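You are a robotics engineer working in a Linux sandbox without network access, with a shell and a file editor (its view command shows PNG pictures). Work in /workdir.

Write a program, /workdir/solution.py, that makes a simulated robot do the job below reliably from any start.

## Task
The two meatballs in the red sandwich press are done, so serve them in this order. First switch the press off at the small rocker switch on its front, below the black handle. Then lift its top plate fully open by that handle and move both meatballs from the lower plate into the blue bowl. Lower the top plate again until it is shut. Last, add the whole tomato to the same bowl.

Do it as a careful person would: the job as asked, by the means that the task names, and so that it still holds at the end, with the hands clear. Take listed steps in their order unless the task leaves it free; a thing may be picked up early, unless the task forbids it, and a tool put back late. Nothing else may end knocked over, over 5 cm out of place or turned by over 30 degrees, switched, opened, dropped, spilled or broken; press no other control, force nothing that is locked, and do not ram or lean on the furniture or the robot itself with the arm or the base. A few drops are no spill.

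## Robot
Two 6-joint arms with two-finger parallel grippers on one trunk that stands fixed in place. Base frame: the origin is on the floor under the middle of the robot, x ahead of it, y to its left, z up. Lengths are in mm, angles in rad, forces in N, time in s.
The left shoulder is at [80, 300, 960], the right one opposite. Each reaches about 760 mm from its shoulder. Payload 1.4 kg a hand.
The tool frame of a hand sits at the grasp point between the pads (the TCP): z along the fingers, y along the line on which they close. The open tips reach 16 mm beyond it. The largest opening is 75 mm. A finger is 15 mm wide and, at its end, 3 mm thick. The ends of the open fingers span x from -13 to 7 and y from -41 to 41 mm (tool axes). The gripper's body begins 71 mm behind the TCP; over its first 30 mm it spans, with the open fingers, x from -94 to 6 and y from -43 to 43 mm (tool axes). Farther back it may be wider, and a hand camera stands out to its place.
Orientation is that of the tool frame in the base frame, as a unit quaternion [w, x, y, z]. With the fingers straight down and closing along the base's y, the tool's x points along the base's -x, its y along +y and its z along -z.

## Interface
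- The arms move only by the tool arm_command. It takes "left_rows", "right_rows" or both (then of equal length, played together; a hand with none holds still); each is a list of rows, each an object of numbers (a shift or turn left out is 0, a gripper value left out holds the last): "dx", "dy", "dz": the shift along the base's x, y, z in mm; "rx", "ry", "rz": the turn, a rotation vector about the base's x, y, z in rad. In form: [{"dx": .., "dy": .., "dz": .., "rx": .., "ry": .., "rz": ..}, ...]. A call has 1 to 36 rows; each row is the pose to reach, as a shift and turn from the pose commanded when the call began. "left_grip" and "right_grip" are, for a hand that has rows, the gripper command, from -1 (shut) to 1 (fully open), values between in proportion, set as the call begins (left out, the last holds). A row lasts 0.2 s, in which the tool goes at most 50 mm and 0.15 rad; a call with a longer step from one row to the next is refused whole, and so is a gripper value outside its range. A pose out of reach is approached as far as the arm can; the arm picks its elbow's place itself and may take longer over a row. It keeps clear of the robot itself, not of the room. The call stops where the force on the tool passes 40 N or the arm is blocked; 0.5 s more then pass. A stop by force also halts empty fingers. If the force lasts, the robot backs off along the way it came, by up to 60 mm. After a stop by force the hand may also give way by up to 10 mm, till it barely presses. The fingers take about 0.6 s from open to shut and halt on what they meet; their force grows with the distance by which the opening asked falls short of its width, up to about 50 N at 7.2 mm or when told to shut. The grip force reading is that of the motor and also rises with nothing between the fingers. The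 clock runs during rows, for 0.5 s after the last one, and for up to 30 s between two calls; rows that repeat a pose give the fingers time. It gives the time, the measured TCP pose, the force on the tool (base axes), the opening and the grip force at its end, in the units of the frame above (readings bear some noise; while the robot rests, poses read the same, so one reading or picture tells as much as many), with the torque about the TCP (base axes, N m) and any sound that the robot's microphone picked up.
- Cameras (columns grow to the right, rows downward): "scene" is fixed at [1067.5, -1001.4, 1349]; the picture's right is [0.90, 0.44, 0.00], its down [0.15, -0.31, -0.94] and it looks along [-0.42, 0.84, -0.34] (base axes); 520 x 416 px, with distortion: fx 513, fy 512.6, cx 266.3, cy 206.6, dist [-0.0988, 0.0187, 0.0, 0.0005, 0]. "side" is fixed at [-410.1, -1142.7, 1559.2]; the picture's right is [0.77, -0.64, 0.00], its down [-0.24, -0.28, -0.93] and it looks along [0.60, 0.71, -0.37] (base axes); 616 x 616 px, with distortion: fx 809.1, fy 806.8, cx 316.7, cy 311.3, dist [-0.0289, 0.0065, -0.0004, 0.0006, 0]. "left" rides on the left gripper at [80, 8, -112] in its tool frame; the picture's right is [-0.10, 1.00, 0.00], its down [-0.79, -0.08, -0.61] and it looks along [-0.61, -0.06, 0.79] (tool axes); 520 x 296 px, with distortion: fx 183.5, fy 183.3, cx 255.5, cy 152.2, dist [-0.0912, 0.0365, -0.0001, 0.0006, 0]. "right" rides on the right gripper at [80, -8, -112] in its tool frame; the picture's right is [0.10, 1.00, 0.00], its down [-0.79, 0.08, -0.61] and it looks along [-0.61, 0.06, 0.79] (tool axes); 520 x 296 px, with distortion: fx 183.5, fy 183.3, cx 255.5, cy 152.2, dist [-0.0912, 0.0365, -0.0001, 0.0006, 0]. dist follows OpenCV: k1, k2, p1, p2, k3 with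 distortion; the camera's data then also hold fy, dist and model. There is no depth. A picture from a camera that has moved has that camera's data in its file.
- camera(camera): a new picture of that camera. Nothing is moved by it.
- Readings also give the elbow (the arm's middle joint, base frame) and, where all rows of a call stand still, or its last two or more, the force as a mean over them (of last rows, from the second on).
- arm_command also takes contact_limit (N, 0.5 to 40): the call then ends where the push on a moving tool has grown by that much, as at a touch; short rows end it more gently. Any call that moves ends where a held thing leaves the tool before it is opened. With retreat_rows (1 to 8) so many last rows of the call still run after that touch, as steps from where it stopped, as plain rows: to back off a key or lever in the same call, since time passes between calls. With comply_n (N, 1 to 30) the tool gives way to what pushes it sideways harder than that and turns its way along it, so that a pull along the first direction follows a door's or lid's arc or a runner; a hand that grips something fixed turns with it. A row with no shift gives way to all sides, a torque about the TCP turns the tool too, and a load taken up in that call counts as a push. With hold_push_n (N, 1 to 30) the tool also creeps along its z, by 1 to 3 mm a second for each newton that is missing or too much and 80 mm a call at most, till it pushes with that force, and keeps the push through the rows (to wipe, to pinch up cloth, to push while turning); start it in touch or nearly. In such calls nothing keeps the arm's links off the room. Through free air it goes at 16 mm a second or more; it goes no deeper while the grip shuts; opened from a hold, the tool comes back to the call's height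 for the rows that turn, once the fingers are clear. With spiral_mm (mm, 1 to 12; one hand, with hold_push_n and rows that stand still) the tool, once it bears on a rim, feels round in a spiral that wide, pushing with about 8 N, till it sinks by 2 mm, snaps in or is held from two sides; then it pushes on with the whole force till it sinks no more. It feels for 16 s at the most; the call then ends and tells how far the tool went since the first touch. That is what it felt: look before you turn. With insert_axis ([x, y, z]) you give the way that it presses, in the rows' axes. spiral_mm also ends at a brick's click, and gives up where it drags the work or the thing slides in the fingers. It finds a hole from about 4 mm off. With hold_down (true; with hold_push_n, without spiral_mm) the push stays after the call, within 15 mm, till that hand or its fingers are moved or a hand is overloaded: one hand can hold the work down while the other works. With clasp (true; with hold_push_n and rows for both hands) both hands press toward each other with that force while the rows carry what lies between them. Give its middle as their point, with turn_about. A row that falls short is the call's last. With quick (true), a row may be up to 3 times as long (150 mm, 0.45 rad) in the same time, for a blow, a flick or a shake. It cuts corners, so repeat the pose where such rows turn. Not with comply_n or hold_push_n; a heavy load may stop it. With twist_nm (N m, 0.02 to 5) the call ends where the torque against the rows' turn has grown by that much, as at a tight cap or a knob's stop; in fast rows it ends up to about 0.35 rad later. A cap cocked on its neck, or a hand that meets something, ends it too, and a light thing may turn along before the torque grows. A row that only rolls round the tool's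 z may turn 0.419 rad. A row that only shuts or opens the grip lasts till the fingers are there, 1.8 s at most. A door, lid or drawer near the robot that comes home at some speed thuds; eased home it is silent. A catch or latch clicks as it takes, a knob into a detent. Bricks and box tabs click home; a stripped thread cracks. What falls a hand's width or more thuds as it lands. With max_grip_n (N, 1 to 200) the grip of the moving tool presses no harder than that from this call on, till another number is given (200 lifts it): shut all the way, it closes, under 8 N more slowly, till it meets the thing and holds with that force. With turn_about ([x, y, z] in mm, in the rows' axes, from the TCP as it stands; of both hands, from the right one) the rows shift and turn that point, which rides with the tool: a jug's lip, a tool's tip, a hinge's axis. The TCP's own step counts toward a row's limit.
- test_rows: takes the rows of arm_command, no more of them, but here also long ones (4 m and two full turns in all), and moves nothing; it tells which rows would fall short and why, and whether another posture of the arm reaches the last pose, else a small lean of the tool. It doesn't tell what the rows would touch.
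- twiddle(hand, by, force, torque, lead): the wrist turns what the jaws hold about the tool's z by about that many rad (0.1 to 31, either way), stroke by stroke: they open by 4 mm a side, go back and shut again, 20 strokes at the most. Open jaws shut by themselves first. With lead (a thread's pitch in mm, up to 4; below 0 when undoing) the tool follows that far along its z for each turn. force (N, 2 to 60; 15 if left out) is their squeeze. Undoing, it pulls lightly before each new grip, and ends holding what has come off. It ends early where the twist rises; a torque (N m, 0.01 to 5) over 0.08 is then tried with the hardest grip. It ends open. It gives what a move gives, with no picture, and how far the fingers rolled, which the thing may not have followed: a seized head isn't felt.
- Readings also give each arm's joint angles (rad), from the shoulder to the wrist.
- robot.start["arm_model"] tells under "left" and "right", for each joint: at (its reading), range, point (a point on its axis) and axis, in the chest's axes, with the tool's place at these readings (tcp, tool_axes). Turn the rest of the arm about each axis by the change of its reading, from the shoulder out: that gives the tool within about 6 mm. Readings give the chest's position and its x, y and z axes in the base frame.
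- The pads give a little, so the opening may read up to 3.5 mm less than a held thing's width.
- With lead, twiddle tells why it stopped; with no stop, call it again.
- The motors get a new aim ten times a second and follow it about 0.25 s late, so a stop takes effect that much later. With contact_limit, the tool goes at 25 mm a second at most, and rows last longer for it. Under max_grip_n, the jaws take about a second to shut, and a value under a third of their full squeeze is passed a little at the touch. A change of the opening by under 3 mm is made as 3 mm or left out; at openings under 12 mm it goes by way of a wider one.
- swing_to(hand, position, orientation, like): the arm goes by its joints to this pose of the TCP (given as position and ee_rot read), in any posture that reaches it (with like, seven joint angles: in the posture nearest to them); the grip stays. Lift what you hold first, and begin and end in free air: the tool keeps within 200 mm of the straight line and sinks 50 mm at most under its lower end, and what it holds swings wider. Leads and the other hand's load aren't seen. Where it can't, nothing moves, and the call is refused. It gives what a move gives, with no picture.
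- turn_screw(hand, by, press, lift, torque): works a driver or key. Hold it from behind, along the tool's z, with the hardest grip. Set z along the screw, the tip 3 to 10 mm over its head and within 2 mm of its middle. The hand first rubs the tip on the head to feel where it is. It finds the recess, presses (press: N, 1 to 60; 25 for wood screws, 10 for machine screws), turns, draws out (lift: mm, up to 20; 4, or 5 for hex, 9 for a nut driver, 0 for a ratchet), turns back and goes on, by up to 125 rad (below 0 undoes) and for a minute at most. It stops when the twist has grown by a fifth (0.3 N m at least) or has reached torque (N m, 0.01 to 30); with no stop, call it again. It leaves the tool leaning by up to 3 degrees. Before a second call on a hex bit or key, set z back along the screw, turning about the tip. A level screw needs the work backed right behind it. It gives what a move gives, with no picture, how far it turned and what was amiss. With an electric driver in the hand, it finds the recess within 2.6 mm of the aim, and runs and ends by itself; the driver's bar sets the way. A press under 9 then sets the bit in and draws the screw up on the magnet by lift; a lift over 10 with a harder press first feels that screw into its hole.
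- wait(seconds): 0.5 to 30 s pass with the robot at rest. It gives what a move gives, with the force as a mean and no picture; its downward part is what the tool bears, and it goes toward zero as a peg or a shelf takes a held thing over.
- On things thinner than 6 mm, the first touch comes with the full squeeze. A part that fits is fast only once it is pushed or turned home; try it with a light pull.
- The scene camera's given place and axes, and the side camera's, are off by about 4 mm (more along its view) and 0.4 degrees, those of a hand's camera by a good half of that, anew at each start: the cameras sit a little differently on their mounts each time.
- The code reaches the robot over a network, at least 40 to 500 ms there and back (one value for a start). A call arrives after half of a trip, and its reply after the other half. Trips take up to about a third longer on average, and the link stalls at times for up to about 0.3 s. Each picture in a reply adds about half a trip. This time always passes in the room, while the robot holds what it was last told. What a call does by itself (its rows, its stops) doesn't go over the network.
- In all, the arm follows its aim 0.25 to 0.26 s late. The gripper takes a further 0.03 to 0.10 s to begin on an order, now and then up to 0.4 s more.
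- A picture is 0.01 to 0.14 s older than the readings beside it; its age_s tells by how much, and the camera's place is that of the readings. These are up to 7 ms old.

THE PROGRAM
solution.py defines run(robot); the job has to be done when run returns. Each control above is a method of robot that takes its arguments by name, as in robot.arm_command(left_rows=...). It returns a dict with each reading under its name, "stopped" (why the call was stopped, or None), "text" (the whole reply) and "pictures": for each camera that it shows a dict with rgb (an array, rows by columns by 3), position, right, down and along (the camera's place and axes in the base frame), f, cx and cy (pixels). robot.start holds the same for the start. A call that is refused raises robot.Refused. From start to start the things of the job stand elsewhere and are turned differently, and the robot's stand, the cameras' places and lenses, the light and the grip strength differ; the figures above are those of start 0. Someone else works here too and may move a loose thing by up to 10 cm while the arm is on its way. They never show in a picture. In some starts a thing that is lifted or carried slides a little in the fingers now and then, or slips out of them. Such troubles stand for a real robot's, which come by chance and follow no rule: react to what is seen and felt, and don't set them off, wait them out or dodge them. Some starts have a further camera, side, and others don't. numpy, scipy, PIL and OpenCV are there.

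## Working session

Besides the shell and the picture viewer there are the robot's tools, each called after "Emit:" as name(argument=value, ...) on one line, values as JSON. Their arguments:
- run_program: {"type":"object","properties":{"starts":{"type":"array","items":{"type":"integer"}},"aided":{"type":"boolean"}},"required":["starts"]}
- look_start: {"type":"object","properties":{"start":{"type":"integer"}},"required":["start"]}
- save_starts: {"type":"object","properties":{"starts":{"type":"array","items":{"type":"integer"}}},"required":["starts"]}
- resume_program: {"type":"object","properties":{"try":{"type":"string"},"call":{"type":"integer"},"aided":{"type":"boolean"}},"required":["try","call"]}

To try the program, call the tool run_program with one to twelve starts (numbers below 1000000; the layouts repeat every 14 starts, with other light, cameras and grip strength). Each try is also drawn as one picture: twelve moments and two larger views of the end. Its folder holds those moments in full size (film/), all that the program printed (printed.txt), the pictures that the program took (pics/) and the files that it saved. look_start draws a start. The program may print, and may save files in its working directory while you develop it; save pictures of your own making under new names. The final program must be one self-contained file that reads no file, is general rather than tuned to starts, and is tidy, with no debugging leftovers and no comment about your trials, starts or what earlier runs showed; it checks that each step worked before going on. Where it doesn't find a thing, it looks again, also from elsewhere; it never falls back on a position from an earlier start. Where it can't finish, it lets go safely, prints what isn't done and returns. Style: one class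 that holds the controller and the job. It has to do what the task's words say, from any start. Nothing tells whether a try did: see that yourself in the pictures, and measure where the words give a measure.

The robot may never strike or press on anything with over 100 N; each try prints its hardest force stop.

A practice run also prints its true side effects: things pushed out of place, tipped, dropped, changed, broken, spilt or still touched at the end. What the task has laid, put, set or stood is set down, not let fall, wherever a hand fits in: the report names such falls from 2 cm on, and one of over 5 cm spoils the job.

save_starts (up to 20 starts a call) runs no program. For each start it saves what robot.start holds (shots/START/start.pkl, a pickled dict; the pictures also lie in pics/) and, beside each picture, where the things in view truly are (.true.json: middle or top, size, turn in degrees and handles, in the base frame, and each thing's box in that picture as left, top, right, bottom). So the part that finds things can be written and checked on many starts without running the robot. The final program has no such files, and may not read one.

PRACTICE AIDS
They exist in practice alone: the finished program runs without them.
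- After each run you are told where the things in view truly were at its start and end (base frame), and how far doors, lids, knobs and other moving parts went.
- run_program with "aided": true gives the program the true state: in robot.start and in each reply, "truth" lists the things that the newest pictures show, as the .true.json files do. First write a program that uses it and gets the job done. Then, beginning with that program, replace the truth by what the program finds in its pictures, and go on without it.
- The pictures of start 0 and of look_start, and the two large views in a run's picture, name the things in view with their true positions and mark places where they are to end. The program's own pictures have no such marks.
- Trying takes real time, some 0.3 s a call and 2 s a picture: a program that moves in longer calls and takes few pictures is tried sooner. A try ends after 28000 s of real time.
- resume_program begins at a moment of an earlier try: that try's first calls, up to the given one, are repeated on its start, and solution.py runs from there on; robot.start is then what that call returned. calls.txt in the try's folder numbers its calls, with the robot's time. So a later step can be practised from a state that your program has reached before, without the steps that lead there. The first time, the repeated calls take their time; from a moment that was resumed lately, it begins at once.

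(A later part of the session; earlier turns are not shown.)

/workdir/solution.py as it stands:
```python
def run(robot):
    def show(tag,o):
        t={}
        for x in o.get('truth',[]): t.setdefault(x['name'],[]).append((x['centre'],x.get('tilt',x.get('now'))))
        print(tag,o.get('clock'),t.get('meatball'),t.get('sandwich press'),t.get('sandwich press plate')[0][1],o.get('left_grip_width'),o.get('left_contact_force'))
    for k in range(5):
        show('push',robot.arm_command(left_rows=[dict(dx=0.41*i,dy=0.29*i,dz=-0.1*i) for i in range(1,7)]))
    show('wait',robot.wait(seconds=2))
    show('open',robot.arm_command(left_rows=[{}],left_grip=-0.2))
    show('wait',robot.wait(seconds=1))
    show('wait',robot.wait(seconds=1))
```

```bash
cd /workdir; cp dev/stub.py solution.py; cat solution.py; cat build.sh; ls; wc -l src/*.py; cat src/a_geo.py
```

```text
import sys; sys.path.insert(0,'/workdir/dev')
from wrap import *
def run(robot):
    main(robot)
cd /workdir; cat src/a_geo.py src/b_ctl.py src/c_job.py > job.py
__pycache__
build.sh
dev
job.py
pics
runs
shots
solution.py
src
src_v1
start0
tools
v
  499 src/a_geo.py
  538 src/b_ctl.py
  361 src/c_job.py
 1398 total
"""Serves the meatballs from the sandwich press, and then the tomato, into the blue bowl.

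The outline of the press is matched in every picture. A Kalman filter turns these matches into the
press's pose, its lid angle and the errors of the joint readings and cameras, so that the hands are
steered by where they truly are. Lengths are in mm, angles in rad unless said otherwise.
"""

import itertools

import cv2
import numpy as np
from scipy.ndimage import map_coordinates
from scipy.spatial.transform import Rotation

UP = np.array([0.0, 0.0, 1.0])

# The robot.
HANDS = ("left", "right")
JOINTS = [0, 1, 3, 4, 5, 6]
FRICTION = np.radians([0.17, 0.55, 0.45, 0.33, 0.3, 0.27])  # how far a joint rests behind its aim
SAG = np.radians([0.3, 0.7, 0.6, 1.2, 0.5, 0.5])  # the most that is made up for of a further lag
STIFFNESS = np.array([80, 80, 80, 10, 10, 10]) * 1000.0  # N mm per rad
READING_ERROR = np.radians([1.2, 2.2, 2.2, 2.8, 2.2, 3.0])
WIDEST = 75.0
# A finger's section along the tool's z: z, its far edge in x (the near one is at 7), thickness.
FINGER = np.array([(-62, -62, 25), (-50, -60, 23), (-25, -35, 10), (0, -19, 4.5), (16, -8, 3)], float)

# The press, in its own frame: x along the hinge, y from front to back, z up from the table.
HINGE = np.array([0.0, 118.0, 71.0])
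BASE = ((-149.9, -130.0, 7.8), (149.9, 98.8, 45.2), 17.8)  # corner, corner, rounding
LID = ((-148.8, -129.2, 74.1), (148.8, 97.7, 117.9), 19.5)
PLATE_X, PLATE_FRONT, PLATE_BACK, PLATE_TOP = 138.4, -117.9, 85.0, 59.0
BASE_SEAM, LID_SEAM = 44.9, 75.6
BAR = np.array([0.0, -182.9, 85.0])
BAR_RADIUS, HANDLE_X, HANDLE_BEND = 10.3, 105.8, 27.6
ROCKER = np.array([110.3, -140.5, 35.0])  # the face of the rocker's upper half, which switches off
LAMP = np.array([85.4, -130.4, 25.6])
SHUT, AJAR, OPEN = 0.0, np.radians(8), np.radians(100)
USUAL_TABLE = 740.0

# The loose things: colour, and outline as (radius, height over the middle).
RED, DARK, BLUE, BROWN, PALE = range(5)
BALL = 15.5
SHAPES = {
    "bowl": (BLUE, np.array([(27, -28), (29, -24), (41, -14), (48, -1), (52, 14), (55.5, 27.5)])),
    "tomato": (RED, np.array([(15, -25.5), (23, -22), (28.5, -16), (31.8, -8), (32.7, 0), (31.8, 8),
                              (28.5, 16), (23, 22), (15, 25.5)])),
    "meatball": (BROWN, BALL * np.sin(np.linspace(-1.5, 1.5, 13)[:, None] + [np.pi / 2, 0])),
}
MEATBALLS = ("meatball 1", "meatball 2")
ROUGHNESS = {"bowl": 0.8, "tomato": 0.9, "meatball": 1.4}  # how far the true outline may stray
SWELL = {"bowl": 0.7, "tomato": 0.9, "meatball": 3.0}  # how much larger or smaller the thing may look
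# How each is taken: the fingers' opening, their force, and where in the tool its middle is to be.
GRASPS = {"meatball": (52.0, 3.0, np.array([-1.0, 0, 6.5])), "tomato": (WIDEST, 4.5, np.array([-4.0, 0, 2]))}

# The filter's state: press (x, y, z, turn), lid angle, joint or camera errors, hand cameras' shifts.
PRESS, LID_ANGLE, STATES = np.arange(4), 4, 35
ERROR = {name: 5 + 6 * k + np.arange(6) for k, name in enumerate(HANDS + ("scene", "side"))}
MOUNT = {hand: 29 + 3 * k + np.arange(3) for k, hand in enumerate(HANDS)}


# ---- Frames and cameras ----

def norm(v):
    return np.linalg.norm(v, axis=-1)


def unit(v):
    return np.asarray(v, float) / np.maximum(norm(v), 1e-9)[..., None]


def spin(axis, angle):
    """The rotation(s) by angle about a unit axis."""
    cross, angle = np.cross(np.eye(3), axis), np.asarray(angle, float)[..., None, None]
    return np.eye(3) + np.sin(angle) * cross + (1 - np.cos(angle)) * (cross @ cross)


def turn(vector):
    return Rotation.from_rotvec(vector).as_matrix()


def turn_between(a, b):
    """The rotation vector that turns frame a into frame b."""
    return Rotation.from_matrix(b[..., :3, :3] @ np.swapaxes(a[..., :3, :3], -1, -2)).as_rotvec()


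def frame(axes=np.eye(3), at=(0, 0, 0)):
    axes, at = np.asarray(axes, float), np.asarray(at, float)
    pose = np.zeros(np.broadcast_shapes(axes.shape[:-2], at.shape[:-1]) + (4, 4))
    pose[..., :3, :3], pose[..., :3, 3], pose[..., 3, 3] = axes, at, 1
    return pose


def frame_of_axes(axes, at):
    return frame(Rotation.from_matrix(np.array(axes, float).T).as_matrix(), at)


def apply(pose, points):
    points = np.asarray(points, float)
    if points.ndim == 1:
        return pose[..., :3, :3] @ points + pose[..., :3, 3]
    return points @ np.swapaxes(pose[..., :3, :3], -1, -2) + pose[..., None, :3, 3]


def within(pose, points):
    """The points in the coordinates of one frame."""
    return (points - pose[:3, 3]) @ pose[:3, :3]


def aim(yaw, pitch, roll):
    """Tool axes with the fingers heading along yaw, dipping by pitch and rolled about themselves."""
    return spin(UP, yaw) @ spin((0, 1, 0), np.pi / 2 + pitch) @ spin(UP, roll)


def holding(axes, point, offset):
    """The tool pose(s) with these axes that have the point at this offset in the tool."""
    return frame(axes, point - (axes @ np.asarray(offset, float)[..., None])[..., 0])


def grid(*ranges):
    return np.stack(np.meshgrid(*ranges, indexing="ij"), -1).reshape(-1, len(ranges)).astype(float)


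def circle(count):
    angles = np.arange(count) * 2 * np.pi / count
    return np.column_stack([np.cos(angles), np.sin(angles)])


def project(view, points):
    """Pixels of points that are given in the camera's frame."""
    depth = np.maximum(points[..., 2], 1e-3)
    x, y = np.clip(points[..., 0] / depth, -4, 4), np.clip(points[..., 1] / depth, -4, 4)
    k1, k2, p1, p2, k3 = view.get("dist", np.zeros(5))
    r = x * x + y * y
    gain = 1 + r * (k1 + r * (k2 + r * k3))
    x, y = x * gain + 2 * p1 * x * y + p2 * (r + 2 * x * x), y * gain + p1 * (r + 2 * y * y) + 2 * p2 * x * y
    return np.stack([view["f"] * x + view["cx"], view.get("fy", view["f"]) * y + view["cy"]], -1)


def pick_pixels(image, pixels, outside):
    """The image's values at the nearest pixels, or `outside` beyond its border."""
    height, width = image.shape
    col, row = np.rint(pixels[..., 0]).astype(int), np.rint(pixels[..., 1]).astype(int)
    inside = (col > 0) & (col < width - 1) & (row > 0) & (row < height - 1)
    return np.where(inside, image[row.clip(0, height - 1), col.clip(0, width - 1)], outside)


# ---- Arms ----

def arm_of(start, hand):
    """The geometry of one arm in the base frame."""
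    model, chest = start["arm_model"][hand], frame_of_axes(start["chest axes"], start["chest position"])
    arm = {key: np.array(model[key], float)[JOINTS] for key in ("at", "range", "point", "axis")}
    point = arm["point"] = apply(chest, arm["point"])
    axis = arm["axis"] = unit(arm["axis"] @ chest[:3, :3].T)
    tool = arm["tool"] = chest @ frame_of_axes(model["tool_axes"], model["tcp"])
    wrist = point[4] + axis[4] * (axis[4] @ (point[5] - point[4]))
    arm.update(wrist=within(tool, wrist), jut=norm((point[1] - point[0])[:2]), sign=np.ones(6), zero=np.zeros(6),
               lengths=norm(np.diff([point[1], point[2], point[3], wrist], axis=0)))
    plain = inverse(arm, tool)[0]
    arm["sign"] = np.sign(np.diag(inverse(arm, tool_pose(arm, arm["at"] + 0.05 * np.eye(6)))[0] - plain))
    arm["zero"] = arm["at"] - arm["sign"] * plain
    outward = -axis[4] * np.sign(axis[4] @ tool[:3, 0])
    arm["bulk"] = [np.linspace(point[1], point[2], 7), np.linspace(point[2], point[3], 7),
                   np.array([(point[3] + wrist) / 2, wrist + 35 * outward, wrist + 68 * outward])]
    return arm


def link_moves(arm, joints):
    """For each link, the motion that takes it from the model's posture to these joint angles."""
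    moves, change = [np.eye(4)], joints - arm["at"]
    for k, (point, axis) in enumerate(zip(arm["point"], arm["axis"])):
        axes = spin(axis, change[..., k])
        moves.append(moves[-1] @ frame(axes, point - axes @ point))
    return moves[1:]


def tool_pose(arm, joints):
    return link_moves(arm, joints)[-1] @ arm["tool"]


def inverse(arm, tool):
    """The elbow-up joint angles for tool pose(s), and the reach that is left over."""
    upper, fore, hand = arm["lengths"]
    x, y, z = np.moveaxis(apply(tool, arm["wrist"]) - [*arm["point"][0, :2], arm["point"][1, 2]], -1, 0)
    heading = np.arctan2(y, x)
    axes = spin(UP, -heading) @ tool[..., :3, :3]
    pitch, yaw = np.arctan2(-axes[..., 2, 2], axes[..., 0, 2]), np.arcsin(axes[..., 1, 2].clip(-1, 1))
    roll = np.arctan2(axes[..., 1, 0], axes[..., 1, 1])
    out, up = np.hypot(x, y) - arm["jut"] - hand * np.cos(pitch), z + hand * np.sin(pitch)
    bend = np.arccos(np.clip((out ** 2 + up ** 2 - upper ** 2 - fore ** 2) / (2 * upper * fore), -1, 1))
    lift = np.arctan2(up, out) + np.arctan2(fore * np.sin(bend), upper + fore * np.cos(bend))
    plain = np.stack([heading, lift, bend, pitch + lift - bend, yaw, roll], -1)
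    return arm["zero"] + arm["sign"] * plain, upper + fore - np.hypot(out, up)


def hand_spheres(width):
    """Spheres (x, y, z, radius) that fill the gripper and its camera, in the tool frame."""
    spheres = [(*centre, 11) for centre in grid(np.linspace(-84, -2, 6), np.linspace(-35, 35, 5), (-72, -91))]
    spheres += [(-44, 0, z, 32) for z in (-115, -140, -165)] + [(x, 0, -120, 11) for x in (0, 20, 40, 60)]
    spheres += [(80, 0, -114, 20)]
    for z in (14, 8, 2, -4, -11, -19, -28, -39, -52):
        far, radius = np.interp(z, FINGER[:, 0], FINGER[:, 1]), np.interp(z, FINGER[:, 0], FINGER[:, 2]) / 2
        for x in np.linspace(far + radius, 7.5 - radius, 3 if z > 5 else 5):
            spheres += [(x, side * (width / 2 + radius), z, radius) for side in (-1, 1)]
    return np.array(spheres, float)


def arm_spheres(arm, joints, spheres):
    """Centres and radii of spheres that fill the arm and hand at these joint angles."""
    moves = link_moves(arm, joints)
    centres = [apply(move, points) for move, points in zip(moves[1:], arm["bulk"])]
    centres = np.concatenate(centres + [apply(moves[-1] @ arm["tool"], spheres[:, :3])], -2)
    return centres, np.r_[np.full(centres.shape[-2] - len(spheres), 42.0), spheres[:, 3]]


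# ---- Shapes ----

def box(low, high, rounding, pose=np.eye(4)):
    """A rounded box: the frame of its middle, the half sizes of its core, and its rounding."""
    low, high = np.array(low, float), np.array(high, float)
    return pose @ frame(at=(low + high) / 2), np.maximum((high - low) / 2 - rounding, 0), rounding


def box_gap(part, points):
    pose, half, rounding = part
    beyond = np.abs(within(pose, points)) - half
    return norm(np.maximum(beyond, 0)) + np.minimum(beyond.max(-1), 0) - rounding


def ray_gap(part, eye, rays, near, far):
    """By how much each ray misses a rounded box between two distances."""
    pose, half, rounding = part
    eye, rays = within(pose, eye), rays @ pose[:3, :3]
    for _ in range(10):
        middle = np.broadcast_to((near + far) / 2, len(rays))
        point = eye + rays * middle[:, None]
        miss = point - np.clip(point, -half, half)
        past = (miss * rays).sum(1) > 0
        near, far = np.where(past, near, middle), np.where(past, middle, far)
    return norm(miss) - rounding


def bowl_gap(points):
    """Distance from the bowl's wall, for points given from its middle."""
    wall = np.vstack([(0, -23), (22, -22), SHAPES["bowl"][1][2:] - (1.5, 0)])
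    flat = np.stack([norm(points[..., :2]), points[..., 2]], -1)
    gaps = [norm(flat - a - np.clip((flat - a) @ step / (step @ step), 0, 1)[..., None] * step)
            for a, step in zip(wall, np.diff(wall, axis=0))]
    return np.min(gaps, 0) - 2


def lid_pose(angle):
    axes = spin((-1, 0, 0), angle)
    return frame(axes, HINGE - axes @ HINGE)


def press_pose(state):
    return frame(spin(UP, state[3]), state[:3])


def press_parts(angle):
    lid, cut = lid_pose(angle), 0.62 * HANDLE_BEND
    parts = {"base": box(*BASE), "lid": box(*LID, lid),
             "rocker": box(ROCKER + (-8, 0, -19), ROCKER + (8, 12, 3), 1),
             "plate": box((-PLATE_X, PLATE_FRONT, BASE_SEAM - 4), (PLATE_X, PLATE_BACK, PLATE_TOP), 1),
             "top plate": box((-PLATE_X, PLATE_FRONT, PLATE_TOP + 4), (PLATE_X, PLATE_BACK, LID_SEAM + 4), 1, lid),
             "hinge": box((-85, 92, 38), (85, 131, 82), 4)}
    half = np.array([(HANDLE_X, 55, 0), (HANDLE_X, cut, 0), (HANDLE_X - cut, 0, 0)])
    corners = BAR + np.vstack([half, half[::-1] * (-1, 1, 1)])
    for k, (a, step) in enumerate(zip(corners, np.diff(corners, axis=0))):
        pose = lid @ frame(spin(UP, np.arctan2(step[1], step[0])), a + step / 2)
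        parts[f"handle {k}"] = pose, np.array([norm(step) / 2, 0, 0]), BAR_RADIUS
    return parts


def kind_of(name):
    return name.split()[0]


def size_of(name):
    """A loose thing's radius and half height."""
    return SHAPES[kind_of(name)][1].max(0)


def round_surface(name):
    """Points all over a loose thing, from its middle."""
    return np.vstack([np.c_[radius * circle(48), np.full(48, height)] for radius, height in SHAPES[kind_of(name)][1]])


def tube_outline(centres, along, radius, eye):
    """Where lines of sight graze a tube with these centres and directions: points and normals."""
    sight = eye - centres
    across = sight - along * (sight * along).sum(-1, keepdims=True)
    length = np.maximum(norm(across), radius + 1e-3)[:, None]
    aside = np.sqrt(length ** 2 - radius ** 2) * np.cross(along, across)
    normals = np.vstack([(radius * across + side * aside) / length ** 2 for side in (-1, 1)])
    return np.tile(centres, (2, 1)) + radius * normals, normals


def box_outline(part, eye, step):
    """The outline of a rounded box as seen from the eye: points and normals."""
    pose, half, rounding = part
    eye, points, normals = within(pose, eye), [], []
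    for signs in grid(*[(-1, 1)] * 3):
        corner = half * signs
        sight, share = unit(eye - corner), min(rounding / norm(eye - corner), 1)
        across = unit(np.cross(sight, (0.1, 0.2, 1)))
        ring = share * sight + np.sqrt(1 - share ** 2) * circle(24) @ [across, np.cross(sight, across)]
        ring = ring[(ring * signs >= 0).all(1)]
        points.append(corner + rounding * ring)
        normals.append(ring)
        for k in np.flatnonzero((signs > 0) & (half > 2)):
            along = np.eye(3)[k]
            centres = corner - np.arange(0, 2 * half[k], step)[:, None] * along
            point, normal = tube_outline(centres, along, rounding, eye)
            outer = (normal * signs >= -1e-6).all(1)
            points.append(point[outer])
            normals.append(normal[outer])
    return apply(pose, np.vstack(points)), np.vstack(normals) @ pose[:3, :3].T


def handle_outline(lid, eye, step):
    """The outline of the handle as seen from the eye: points and normals."""
    straight, bend = np.arange(step / 2, HANDLE_X - HANDLE_BEND, step), np.linspace(0, np.pi / 2, 7)
    leg = np.arange(HANDLE_BEND + step, 45, step)
    x = np.r_[straight, HANDLE_X - HANDLE_BEND * (1 - np.sin(bend)), np.full(len(leg), HANDLE_X)]
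    y = np.r_[0 * straight, HANDLE_BEND * (1 - np.cos(bend)), leg]
    centres = apply(lid, BAR + np.column_stack([np.r_[-x[::-1], x], np.r_[y[::-1], y], np.zeros(2 * len(x))]))
    along = unit(np.gradient(centres, axis=0))
    sideways = np.abs((unit(eye - centres) * along).sum(1)) < 0.95
    return tube_outline(centres[sideways], along[sideways], BAR_RADIUS, eye)


def seam_lines(pose, height, facing, eye, step):
    """Where a red shell meets its black plate, on the sides that face the eye: points and normals."""
    corners = apply(pose, [(-PLATE_X, PLATE_BACK, height), (-PLATE_X, PLATE_FRONT, height),
                           (PLATE_X, PLATE_FRONT, height), (PLATE_X, PLATE_BACK, height)])
    points, normals, face = [], [], facing * pose[:3, 2]
    for corner, side in zip(corners, np.diff(corners, axis=0)):
        line = corner + np.arange(12, norm(side) - 10, step)[:, None] * unit(side)
        sight, out = unit(eye - line), np.cross(unit(side), pose[:3, 2])
        normal = unit(np.cross(sight, side))
        shown = (sight @ out > 0.25) & (sight @ face > 0.08)
        points.append(line[shown])
        normals.append((normal * np.sign(normal @ (face - out))[:, None])[shown])
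    return np.vstack(points), np.vstack(normals)


def press_edges(angle, eye, step=7):
    """The edges of the press that show from the eye: points, normals, colours, and which are on the lid."""
    parts, lid = press_parts(angle), lid_pose(angle)
    points, normals = box_outline(parts["lid"], eye, step)
    upward = normals @ lid[:3, 2]
    grazing = (upward > 0.965) & ((normals - upward[:, None] * lid[:3, 2]) @ (eye - parts["lid"][0][:3, 3]) < 0)
    edges = []
    for own, colour, on_lid, (points, normals) in (
            (("base",), RED, False, box_outline(parts["base"], eye, step)),
            (("lid",), RED, True, (points[~grazing], normals[~grazing])),
            (("handle",), DARK, True, handle_outline(lid, eye, step)),
            (("base", "plate"), RED, False, seam_lines(np.eye(4), BASE_SEAM, 1, eye, step)),
            (("lid", "top plate"), RED, True, seam_lines(lid, LID_SEAM, -1, eye, step))):
        distance, shown = norm(points - eye), np.ones(len(points), bool)
        inner, outer = unit(points - 2 * normals - eye), unit(points + 0.006 * distance[:, None] * normals - eye)
        for name, part in parts.items():
            if not name.startswith(own):
                alike = len(own) == 1 and (colour == RED) == (name in ("base", "lid", "rocker"))
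                shown &= ray_gap(part, eye, inner, 0, distance) > 1
                shown &= ray_gap(part, eye, outer, 0, distance + 500 * alike) > 1
        edges.append((points[shown], normals[shown], np.full(shown.sum(), colour), np.full(shown.sum(), on_lid)))
    return [np.concatenate(column) for column in zip(*edges)]


def round_edges(kind, centre, eye):
    """The outline of a loose thing as seen from the eye: points (from its middle) and normals."""
    surface, sight = round_surface(kind), unit(centre - eye)
    across = unit(np.cross(sight, UP + 1e-4))
    normals = circle(48) @ [across, np.cross(sight, across)]
    rays = surface + centre - eye
    points = surface[np.argmax((rays / (rays @ sight)[:, None]) @ normals.T, 0)]
    sharp = (points[:, 2] > 20) | (kind != "bowl")  # the bowl's wall mirrors the table, so only its rim counts
    return points[sharp], normals[sharp]


def finger_edges(width):
    """The edges of the fingers that their own camera sees sharply, in the tool frame: points and normals."""
    lines = (((7, 1.3, 12), (7, 6.15, -14), (0, 1, 0)), ((7, 10.2, -24), (7, 18.6, -44), (0, 1, 0)),
             ((-19.1, 0, 0), (-35.2, 0, -25), (0, -1, 0)))
    points = np.vstack([np.linspace(a, b, 8) for a, b, _ in lines]) + (0, width / 2, 0)
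    normals = np.repeat([normal for _, _, normal in lines], 8, axis=0)
    return np.vstack([points, points * (1, -1, 1)]), np.vstack([normals, normals * (1, -1, 1)])


# ---- Pictures ----

def colour_maps(rgb):
    """For each colour, a level that grows with it and the pixels that have it, after white balance."""
    image = rgb.astype(np.float32)
    palest = image.min(2)
    white = image[palest >= np.percentile(palest, 85)].mean(0)
    r, g, b = np.moveaxis(image * np.clip(white.mean() / white, 0.8, 1.25), -1, 0)
    bright = np.maximum(np.maximum(r, g), b)
    red, blue, warmth = r - g - 0.6 * np.abs(g - b), b - r, (r - g) / (bright + 25)
    return (np.stack([red, -bright, blue, 200 * warmth]),
            np.stack([red > 0.28 * bright + 6, (bright < 120) & (red < 0.2 * bright + 10),
                      (blue > 0.15 * bright + 4) & (b >= g - 2), (warmth > 0.18) & (warmth < 0.5),
                      (palest > 75) & (palest > 0.65 * bright)]))


def hull_mask(view, points, grow):
    """The pixels covered by the convex hull of points in the camera's frame."""
    mask = np.zeros(view["rgb"].shape[:2], np.uint8)
    points = points[points[:, 2] > 0.1 * norm(points)]
    if len(points) > 2:
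        hull = cv2.convexHull(np.rint(project(view, points)).astype(np.int32))
        cv2.fillConvexPoly(mask, hull, 1)
        cv2.polylines(mask, [hull], True, 1, 2 * grow + 1)
    return mask > 0


def edge_shifts(view, hidden, pixels, across, colours, reach):
    """For each expected edge: how far off the picture has it, whether it has it, whether it can be seen."""
    steps = np.arange(-reach - 3, reach + 3.01, 0.5)
    line = pixels[:, None] + across[:, None] * steps[:, None]
    where = [np.broadcast_to(colours[:, None], line.shape[:2]), line[..., 1], line[..., 0]]
    level, coloured = (map_coordinates(view[key], where, float, order=1, mode="nearest") for key in ("level", "has"))
    blind = pick_pixels(hidden, line, True)
    inner = (level[:, :-12] + level[:, 2:-10] + level[:, 3:-9]) / 3
    outer = (level[:, 12:] + level[:, 10:-2] + level[:, 9:-3]) / 3
    slope, steps = level[:, 4:-8] - level[:, 8:-4], steps[6:-6]
    good = (inner - outer > 0.33 * np.abs(inner) + 7) & (slope > 6) & (coloured[:, :-12] + coloured[:, 2:-10] > 0.9)
    good &= ~(blind[:, :-12] | blind[:, 6:-6] | blind[:, 12:])
    good[:, 1:-1] &= (slope[:, 1:-1] >= slope[:, :-2]) & (slope[:, 1:-1] > slope[:, 2:])
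    score = (good * np.sqrt(np.abs(slope)) * np.exp(-0.5 * (steps / reach) ** 2))[:, 1:-1]
    rows, best = np.arange(len(pixels)), score.argmax(1) + 1
    before, peak, after = slope[rows, best - 1], slope[rows, best], slope[rows, best + 1]
    shift = steps[best] + 0.25 * np.clip((before - after) / np.minimum(before - 2 * peak + after, -1e-6), -1, 1)
    middle = blind.shape[1] // 2
    return shift, score.max(1) > 0, ~blind[:, middle - 6:middle + 7].any(1)


def fit_edges(view, hidden, model, prior, cov, free, guess=None, noise=2.5, roughness=0.6):
    """A robust Kalman update that lays a model's edges on the picture's.

    model(state) gives the edges' colours and a function that places their points, moved out along
    their normals by a given length, in the camera's frame for any state near by. Returns the state,
    its covariance, the number of points that match and their share of those that can be seen.
    """
    state, known, reach = (prior if guess is None else guess).copy(), np.linalg.inv(cov), None
    for _ in range(12):
        colours, place = model(state)
        points = place(state, 0)
        if len(points) < 8:
            return prior, cov, 0, 0.0
        pixels = project(view, points)
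        across = unit(project(view, place(state, 0.3)) - pixels)
        slopes = np.zeros((len(points), len(state)))
        for k in free:
            nudged = state + 1e-5 * (np.arange(len(state)) == k)
            slopes[:, k] = ((project(view, place(nudged, 0)) - pixels) * across).sum(1) / 1e-5
        spread = np.sqrt(((slopes @ cov) * slopes).sum(1))[~pick_pixels(hidden, pixels, True)]
        if len(spread) < 8:
            return prior, cov, 0, 0.0
        blur = np.hypot(0.5, roughness * view["f"] / norm(points))
        settled = reach is not None and reach <= 4
        reach = np.clip(3 * np.percentile(spread, 75), 4, 30) if reach is None else max(0.65 * reach, 3.5)
        shift, found, seen = edge_shifts(view, hidden, pixels, across, colours, np.rint(max(reach, 2.5 * np.median(blur))))
        change = np.zeros(len(state))
        for tolerance in (0.6, 0.36, 0.24, 0.15, 0.15):
            misfit = (shift - slopes @ change) / np.maximum(tolerance * reach, 1.5 * blur)
            weight = found / (1 + misfit ** 2) ** 2 / (noise * blur) ** 2
            information = known + slopes.T @ (slopes * weight[:, None])
            change = np.linalg.solve(information, slopes.T @ (weight * shift) + known @ (prior - state))
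        state += change
        if settled:
            break
    matches = (found & seen & (np.abs(shift - slopes @ change) < 2.2 * blur)).sum()
    return state, np.linalg.inv(information), matches, matches / max(seen.sum(), 1)


def blob_scores(view, hidden, camera, kind, centres):
    """For each place: how much it looks like this kind of thing, with its colour within and not around it,
    how much of what lies around it is pale, and how much of it is in sight."""
    colour, (radius, height) = SHAPES[kind][0], size_of(kind)
    sight = unit(centres - camera[:3, 3])
    across = unit(np.cross(sight, UP + 1e-4))
    tall = np.hypot(radius * sight[:, 2], height * norm(sight[:, :2]))
    axes = np.stack([radius * across, tall[:, None] * np.cross(sight, across)], 1)
    inner, outer = (project(view, within(camera, centres[:, None] + pattern @ axes))
                    for pattern in (np.vstack([0.3 * circle(5), 0.75 * circle(12)]), 1.45 * circle(16)))

    def share(pixels, has, least=0.6):
        seen = ~pick_pixels(hidden, pixels, True)
        return (pick_pixels(view["has"][has], pixels, False) & seen).mean(1) / np.maximum(seen.mean(1), least)

    in_sight = 1 - pick_pixels(hidden, inner, True).mean(1)
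    return share(inner, colour) - share(outer, colour), share(outer, PALE, 1), in_sight
```

```bash
cd /workdir; sed -n 1,380p src/b_ctl.py
```

```text
class Server:
    """The controller and the job. The left hand works the lid, the right hand does the rest."""

    def __init__(self, robot):
        self.robot, self.reading = robot, robot.start
        self.arms = {hand: arm_of(robot.start, hand) for hand in HANDS}
        self.angles = {hand: arm["at"] for hand, arm in self.arms.items()}  # as read
        self.aims = dict(self.angles)  # as commanded
        self.mounts = {hand: np.linalg.inv(arm["tool"]) @ self.given_pose(robot.start["pictures"][hand])
                       for hand, arm in self.arms.items()}
        self.fixed_cameras = [name for name in ("scene", "side") if name in robot.start["pictures"]]
        self.state = np.zeros(STATES)
        self.state[2], self.state[LID_ANGLE] = USUAL_TABLE, AJAR
        self.cov = np.diag(np.r_[1, 1, 1, 1, 0.03, READING_ERROR, READING_ERROR,
                                 np.tile([0.007, 0.007, 0.007, 4, 4, 4], 2), np.full(6, 2.2)] ** 2)
        self.press_found = False
        self.things = {}  # the middle of each loose thing, where it was last seen
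        self.spreads = {}  # the covariances of those places
        self.mistakes = []  # places where the thing that is being sought turned out not to be
        self.hand = "right"  # the hand at work; the other one is parked
        self.held, self.hold = None, None  # what it holds, and where in the tool that is
        self.taken_from = None
        self.lid_aim = None  # the lid angle that the left hand is aimed at, while it holds the bar
        self.random = np.random.default_rng(0)

    # ---- What is known ----

    @staticmethod
    def given_pose(picture):
        return frame_of_axes([picture[key] for key in ("right", "down", "along")], picture["position"])

    def joints(self, hand):
        return self.angles[hand] + self.state[ERROR[hand]]

    def tool(self, hand):
        return tool_pose(self.arms[hand], self.joints(hand))

    def width(self, hand):
        return self.reading[f"{hand}_grip_width"]

    def press(self):
        return press_pose(self.state)

    def mount(self, hand, state):
        return frame(at=state[MOUNT[hand]]) @ self.mounts[hand]

    def camera_pose(self, view, state):
        name, error = view["name"], state[ERROR[view["name"]]]
        if name in HANDS:
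            return tool_pose(self.arms[name], view["joints"] + error) @ self.mount(name, state)
        return frame(turn(error[:3]) @ view["given"][:3, :3], view["given"][:3, 3] + error[3:])

    def doubt(self, index, spread):
        """Makes some of the filter's states less certain."""
        self.cov[index, index] += np.square(spread)

    # ---- Seeing ----

    def view_of(self, camera, picture):
        """A picture with its colour maps and the pixels that the robot covers."""
        view = dict(picture, name=camera, given=self.given_pose(picture), aligned=False)
        view["level"], view["has"] = colour_maps(view["rgb"])
        covered = np.zeros(view["rgb"].shape[:2], np.uint8)
        if camera in HANDS:
            read = view["given"] @ np.linalg.inv(self.mounts[camera])
            view["joints"] = self.angles[camera] = inverse(self.arms[camera], read)[0]
            covered |= self.gripper_mask(view, camera, self.width(camera))
        pose = self.camera_pose(view, self.state)
        for hand in set(HANDS) - {camera}:
            centres, radii = arm_spheres(self.arms[hand], self.joints(hand), hand_spheres(self.width(hand)))
            for centre, radius in zip(within(pose, centres), radii):
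                if centre[2] > 0.4 * norm(centre):
                    pixel = np.rint(project(view, centre)).astype(int).tolist()
                    cv2.circle(covered, pixel, int(view["f"] * (radius + 8) / centre[2]), 1, -1)
        view["robot"] = covered > 0
        return view

    def gripper_mask(self, view, hand, width):
        """The pixels that a hand covers in its own camera."""
        mount = self.mount(hand, self.state)
        mask = hull_mask(view, within(mount, grid((8, -94), (-45, 45), (-62, -101))), 4)
        for side, pair in itertools.product((-1, 1), zip(FINGER, FINGER[1:])):
            corners = [(x, side * (width / 2 + y), z) for z, far, thick in pair for x in (7.5, far) for y in (0, thick)]
            mask |= hull_mask(view, within(mount, np.array(corners)), 3)
        return mask

    def things_mask(self, view, names):
        """The pixels that these loose things cover."""
        pose, mask = self.camera_pose(view, self.state), np.zeros_like(view["robot"])
        for name in names:
            centre = apply(self.tool(self.hand), self.hold) if name == self.held else self.things[name]
            mask |= hull_mask(view, within(pose, centre + round_surface(name)), 3)
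        return mask

    def fit_press(self, view, prior, cov, guess=None):
        def model(state):
            eye = within(press_pose(state), self.camera_pose(view, state)[:3, 3])
            points, normals, colours, on_lid = press_edges(state[LID_ANGLE], eye)

            def place(other, out):
                moved = points + out * normals
                moved[on_lid] = apply(lid_pose(other[LID_ANGLE] - state[LID_ANGLE]), moved[on_lid])
                return within(self.camera_pose(view, other), apply(press_pose(other), moved))
            return colours, place

        hidden = view["robot"] | self.things_mask(view, self.things)
        free = np.r_[PRESS, LID_ANGLE, ERROR[view["name"]], MOUNT.get(view["name"], PRESS[:0])]
        return fit_edges(view, hidden, model, prior, cov, free, guess)

    def align(self, view):
        """Corrects the filter by the press's edges in a picture, from several guesses if need be."""
        fits = [self.fit_press(view, self.state, self.cov)]
        while len(fits) < 6 and max(fit[3] for fit in fits) < 0.5 and (fits[0][2] or len(fits) < 3):
            guess = self.random.multivariate_normal(self.state, self.cov)
            fits.append(self.fit_press(view, self.state, self.cov, guess))
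        state, cov, matches, share = max(fits, key=lambda fit: fit[2] * fit[3])
        view["aligned"] = matches >= 25 and share >= 0.4
        if view["aligned"]:
            self.state, self.cov = state, cov

    def align_fingers(self, view):
        """Corrects a hand camera's place on the hand by where it sees the open fingers."""
        hand = view["name"]
        points, normals = finger_edges(self.width(hand))

        def model(_):
            return np.full(len(points), DARK), lambda state, out: within(self.mount(hand, state), points + out * normals)

        state, cov, matches, _ = fit_edges(view, np.zeros_like(view["robot"]), model, self.state, self.cov,
                                           MOUNT[hand], noise=4)
        if matches >= 30:
            self.state, self.cov = state, cov

    def look(self, camera):
        view = self.view_of(camera, self.robot.camera(camera=camera)["pictures"][camera])
        if camera in HANDS and self.width(camera) > WIDEST - 1 and not self.held:
            self.align_fingers(view)
        if self.press_found:
            self.align(view)
        return view

    def search_press(self, view):
        """Looks for the press at every large red patch of a picture, turned every way."""
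        camera, guesses = self.camera_pose(view, self.state), []
        eye, red = camera[:3, 3], view["has"][RED] & ~view["robot"]
        places = grid(np.arange(200, 1000, 25), np.arange(-600, 601, 25), [USUAL_TABLE + 80])
        pixels = project(view, within(camera, places[:, None] + grid(*[(-70, -25, 25, 70)] * 2, (-40, 30))))
        redness = pick_pixels(red, pixels, False).mean(1) * (norm(places - eye) > 150)
        for _ in range(2):
            middle = places[redness.argmax()]
            if redness.max() < 0.15:
                break
            redness[norm(places - middle) < 250] = 0
            along_sight = (middle - eye) / min(middle[2] - eye[2], -150) * np.array([-60, -30, 0, 30, 60])[:, None]
            origins = (middle - 80 * UP + along_sight[:, None] + grid(*[np.arange(-105, 106, 15)] * 2, [0])).reshape(-1, 3)
            for yaw in np.radians(np.arange(0, 360, 10)):
                pose = frame(spin(UP, yaw), middle - 80 * UP)
                points, normals, colours, _ = press_edges(self.state[LID_ANGLE], within(pose, eye), 22)
                hits = []
                for out in (-9, 9):
                    pixels = project(view, within(camera, origins[:, None] + (points + out * normals) @ pose[:3, :3].T))
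                    hit = np.where(colours == RED, *(pick_pixels(view["has"][k], pixels, False) for k in (RED, DARK)))
                    hits.append(np.where(pick_pixels(view["robot"], pixels, True), 0.3, hit))
                score = (hits[0] * (1 - hits[1])).mean(1)
                guesses.append((score.max(), *origins[score.argmax()], yaw))
        cov, fits = self.cov.copy(), []
        cov[PRESS], cov[:, PRESS] = 0, 0
        cov[PRESS, PRESS] = np.square([20, 20, 20, 0.1])
        for guess in sorted(guesses, reverse=True)[:6]:
            fits.append(self.fit_press(view, np.r_[guess[1:], self.state[len(PRESS):]], cov))
        state, cov, matches, share = max(fits, key=lambda fit: fit[2] * fit[3], default=(None, None, 0, 0))
        if matches >= 90 and share >= 0.55:
            self.state, self.cov, self.press_found = state, cov, True
        return self.press_found

    def cover(self, view, name):
        """The pixels where something else may hide a thing, or be taken for it."""
        camera = self.camera_pose(view, self.state)
        others = self.things_mask(view, set(self.things) - {name, "bowl"})
        hidden = view["robot"] | others & ~(view["has"][BLUE] & (name == "bowl"))
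        if name != "bowl" and "bowl" in self.things:
            wall = within(camera, self.things["bowl"] + round_surface("bowl"))
            hidden |= hull_mask(view, wall, 0) & ~hull_mask(view, wall[-48:], 0)
        for part in (press_parts(self.state[LID_ANGLE])[key] for key in ("base", "lid") if name == "tomato"):
            corners = apply(self.press() @ part[0], grid(*[(-1, 1)] * 3) * (part[1] + 0.8 * part[2]))
            hidden |= hull_mask(view, within(camera, np.linspace(corners[:, None], corners, 8).reshape(-1, 3)), 2)
        return hidden

    def measure(self, view, name, place, spread):
        """Notes a thing's place if the picture has its outline and colour near a place with this covariance."""
        kind, camera, hidden = kind_of(name), self.camera_pose(view, self.state), self.cover(view, name)

        def model(state):
            points, normals = round_edges(kind, state[:3], camera[:3, 3])
            return (np.full(len(points), SHAPES[kind][0]),
                    lambda other, out: within(camera, other[:3] + points + (other[3] + out) * normals))

        on_plate = kind == "meatball" and not self.in_bowl(place)
        cov = np.diag([0, 0, 1.5 if on_plate else 3.5, SWELL[kind]]) ** 2
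        cov[:2, :2] = spread
        state, cov, matches, share = fit_edges(view, hidden, model, np.append(place, 0), cov, range(4),
                                               roughness=ROUGHNESS[kind])
        place = state[:3]
        self.dbg = state[3], matches, share
        if matches < 12 or share < 0.45 or state[3] < -3 or blob_scores(view, hidden, camera, kind, place[None])[0] < 0.35:
            return False
        for content in self.served() if name == "bowl" else ():
            self.things[content] = self.things[content] + place - self.things[name]
        self.things[name] = place
        self.spreads[name] = cov[:2, :2] + np.eye(2) * (1 + 0.008 * norm(place - camera[:3, 3])) ** 2
        return True

    def spot(self, view, name, places):
        """Notes a thing's place if the picture shows it at one of these."""
        camera = self.camera_pose(view, self.state)
        scores, pale, _ = blob_scores(view, self.cover(view, name), camera, kind_of(name), places)
        scores[unit(camera[:3, 3] - places)[:, 2] < 0.17] = 0  # too flat a view to tell how far it is
        scores[(places[:, 2] < self.state[2] + BALL + 1) & (pale < 0.65)] = 0  # not on the table top
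        scores -= 0.3 * sum(norm(places - mistake) < 30 for mistake in self.mistakes)
        places, scores = places[scores > 0.55], scores[scores > 0.55]
        scores *= self.past_press(camera[:3, 3], places)
        if not scores.any():
            return False
        best = places[(scores > scores.max() - 0.07) & (norm(places - places[scores.argmax()]) < size_of(name)[0])]
        return self.measure(view, name, best.mean(0), 64 * np.eye(2))

    def past_press(self, eye, places):
        """Which places are not behind the press, as seen from the eye."""
        eye, places, parts = within(self.press(), eye), within(self.press(), places), press_parts(self.state[LID_ANGLE])
        return np.min([ray_gap(parts[name], eye, unit(places - eye), 0, norm(places - eye))
                       for name in ("base", "lid")], 0) > 0

    def resting_height(self, name, places, beneath=()):
        """How high the middle of a thing lies at these places: on the table, the plate, the bowl or things in it."""
        radius, height = size_of(name)
        heights = np.full(len(places), self.state[2] + height)
        if name == "bowl":
            return heights
        x, y, _ = within(self.press(), places).T
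        heights[(np.abs(x) < PLATE_X) & (y > PLATE_FRONT) & (y < PLATE_BACK)] += PLATE_TOP
        if "bowl" in self.things:
            out, steps = norm((places - self.things["bowl"])[:, :2]), np.arange(0, 50, 2)
            gaps = bowl_gap(grid(steps, [0], np.arange(60, -24, -1) + radius - height)).reshape(len(steps), -1)
            heights[out < 48] = self.things["bowl"][2] + np.interp(out[out < 48], steps, 60 - (gaps < radius).argmax(1))
        for other in beneath:
            apart = norm((places - self.things[other])[:, :2]) / (radius + BALL)
            over = self.things[other][2] + (height + BALL) * np.sqrt(np.maximum(1 - apart ** 2, 0))
            heights = np.where(apart < 0.9, np.maximum(heights, over), heights)
        return heights

    def resting_places(self, name, around, reach):
        """The places near a point where a thing could lie."""
        radius = size_of(name)[0]
        steps = np.arange(-reach, reach + 1, radius / (6 if reach < 200 else 3.5))
        places = grid(steps + around[0], steps + around[1], [0])
        beyond = (np.abs(within(self.press(), places)[:, :2] - (0, -15)) - (150, 115)).max(1)
        places = places[(beyond > 0.5 * radius) | (beyond < -12) & (name in MEATBALLS)]
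        places[:, 2] = self.resting_height(name, places, set(self.served()) - {name} if name == "tomato" else ())
        return places

    def in_bowl(self, point):
        return "bowl" in self.things and norm((point - self.things["bowl"])[:2]) < 45

    def served(self):
        """The things that were last seen in the bowl."""
        return [name for name, at in self.things.items() if name not in ("bowl", self.held) and self.in_bowl(at)]

    def confirm(self, view, name):
        """Whether the picture shows a thing at its last place."""
        place = self.things[name].copy()
        if name not in self.served():
            place[2] = self.resting_height(name, place[None])[0]
        return self.measure(view, name, place, self.spreads[name])

    def spot_near(self, view, name):
        return self.spot(view, name, self.resting_places(name, self.things[name], 130))

    def spot_anywhere(self, view, name):
        return self.spot(view, name, self.resting_places(name, (620, 0), 480))

    def gone(self, view, name):
        """Whether the picture plainly shows that a thing is no longer at its last place."""
        camera, steps = self.camera_pose(view, self.state), np.linspace(-0.5, 0.5, 3) * size_of(name)[0]
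        places = self.things[name] + grid(steps, steps, steps)
        scores, _, in_sight = blob_scores(view, self.cover(view, name), camera, kind_of(name), places)
        return in_sight.min() > 0.6 and scores.max() < 0.25 and self.past_press(camera[:3, 3], places).all()

    def notice_moves(self, view):
        """Finds those things again that are gone from their places. Returns whether there were any."""
        return any([self.gone(view, name) and self.spot_near(view, name)
                    for name in sorted(set(self.things) - {self.held, *self.served()})])

    # ---- Planning ----

    def solve(self, hand, tools, margin=0.0):
        """The joint angles for tool pose(s), and whether the arm can take them with this margin."""
        arm = self.arms[hand]
        joints, spare = inverse(arm, tools)
        read = joints - self.state[ERROR[hand]]
        inside = ((read > arm["range"][:, 0] + margin) & (read < arm["range"][:, 1] - margin)).all(-1)
        return joints, inside & (spare > 0.3) & ((read[..., 2] - arm["zero"][2]) * arm["sign"][2] > 0.24 + margin)

    def room(self, hand, joints, width, ignore=(), lid_angle=None):
        """The least distance of the arm, the hand and what it holds from everything else."""
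        spheres = hand_spheres(width)
        if self.held and hand == self.hand and "held" not in ignore:
            spheres = np.vstack([spheres, (*self.hold, size_of(self.held)[0])])
        centres, radii = arm_spheres(self.arms[hand], joints, spheres)
        gap, on_press = centres[..., 2] - self.state[2], within(self.press(), centres)
        if self.press_found:
            near = box_gap(box((-150, -195, 0), (150, 240, 385), 0), on_press) < radii + 50
            parts = press_parts(self.state[LID_ANGLE] if lid_angle is None else lid_angle)
            gap[near] = np.min([gap[near]] + [box_gap(parts[name], on_press[near]) for name in parts
                                              if name not in ignore], 0)
        for name in set(self.things) - {self.held, *ignore}:
            away = norm(centres - self.things[name]) - size_of(name)[0]
            if name == "bowl":
                near = away < radii + 50
                away[near] = bowl_gap(centres[near] - self.things[name])
            gap = np.minimum(gap, away)
        return (gap - radii).min(-1)

    def route(self, hand, goal, width):
        """The shortest of some paths to these joint angles that keeps its distance from everything."""
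        arm, start, vias = self.arms[hand], self.joints(hand), []
        for tool in tool_pose(arm, np.array([start, goal])):
            inward = unit((arm["point"][0] - tool[:3, 3]) * (1, 1, 0))
            shifts = grid((0, 30, 70, 120, 190), (0, 50, 110), (0, 50))[1:] @ [UP, inward, -tool[:3, 2]]
            joints, possible = self.solve(hand, frame(at=shifts) @ tool, 0.02)
            vias.append([[]] + [[via] for via in joints[possible]])
        routes = [np.array([start, *a, *b, goal]) for a, b in itertools.product(*vias)]
        lever = np.array([500, 500, 400, 250, 200, 90])
        routes.sort(key=lambda route: norm(np.diff(route, axis=0) * lever).sum())
        ends, best = self.room(hand, np.array([start, goal]), width), (-np.inf, None)
        for route in routes[:12] + routes[12::max(len(routes) // 150, 1)]:
            along = np.r_[0, np.cumsum(norm(np.diff(route, axis=0) * lever) + 1e-6)]
            steps = np.union1d(np.arange(0, along[-1], 15), along)
            path = np.column_stack([np.interp(steps, along, column) for column in route.T])
            wanted = np.minimum(np.minimum(ends[0] - 2 + 0.1 * steps, ends[1] - 2 + 0.1 * (along[-1] - steps)), 22)
            slack = (self.room(hand, path, width) - wanted).min()
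            if slack > best[0]:
                best = slack, path
            if slack >= 0:
                break
        if best[0] < -8:
            raise RuntimeError(f"no free way for the {hand} hand")
        return best[1]

    def search(self, low, high, merit):
        """The parameters within bounds that have the most merit, and that merit, by differential evolution."""
        options = self.random.uniform(low, high, (1500, len(low)))
        merits = merit(options)
        best = np.argsort(-merits)[:80]
        options, merits = options[best], merits[best]
        for _ in range(40):
            leader = options[np.argsort(-merits)[self.random.integers(16, size=80)]]
            a, b = self.random.permutation(options), self.random.permutation(options)
            trials = np.clip(options + self.random.uniform(0.3, 0.9, (80, 1)) * (leader - options + a - b), low, high)
            tried = merit(trials)
            options, merits = np.where((tried > merits)[:, None], trials, options), np.maximum(tried, merits)
        return options[merits.argmax()], merits.max()

    def room_at(self, hand, tools, width, ignore):
        """The room that an arm has at these tool poses; far below nothing where it can't take them."""
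        joints, possible = self.solve(hand, tools, 0.07)
        room = np.full(len(tools), -1000.0)
        room[possible] = self.room(hand, joints[possible], width, ignore)
        return room

    def heading_to(self, hand, point):
        return np.arctan2(*(point - self.arms[hand]["point"][0])[1::-1])

    # ---- Moving ----

    def extra_lag(self, hand):
        """How much farther the joints are behind their aims than friction explains."""
        lag = self.aims[hand] - self.angles[hand]
        return lag - np.clip(lag, -FRICTION, FRICTION)

    def follow(self, hand, path, pace, **options):
```

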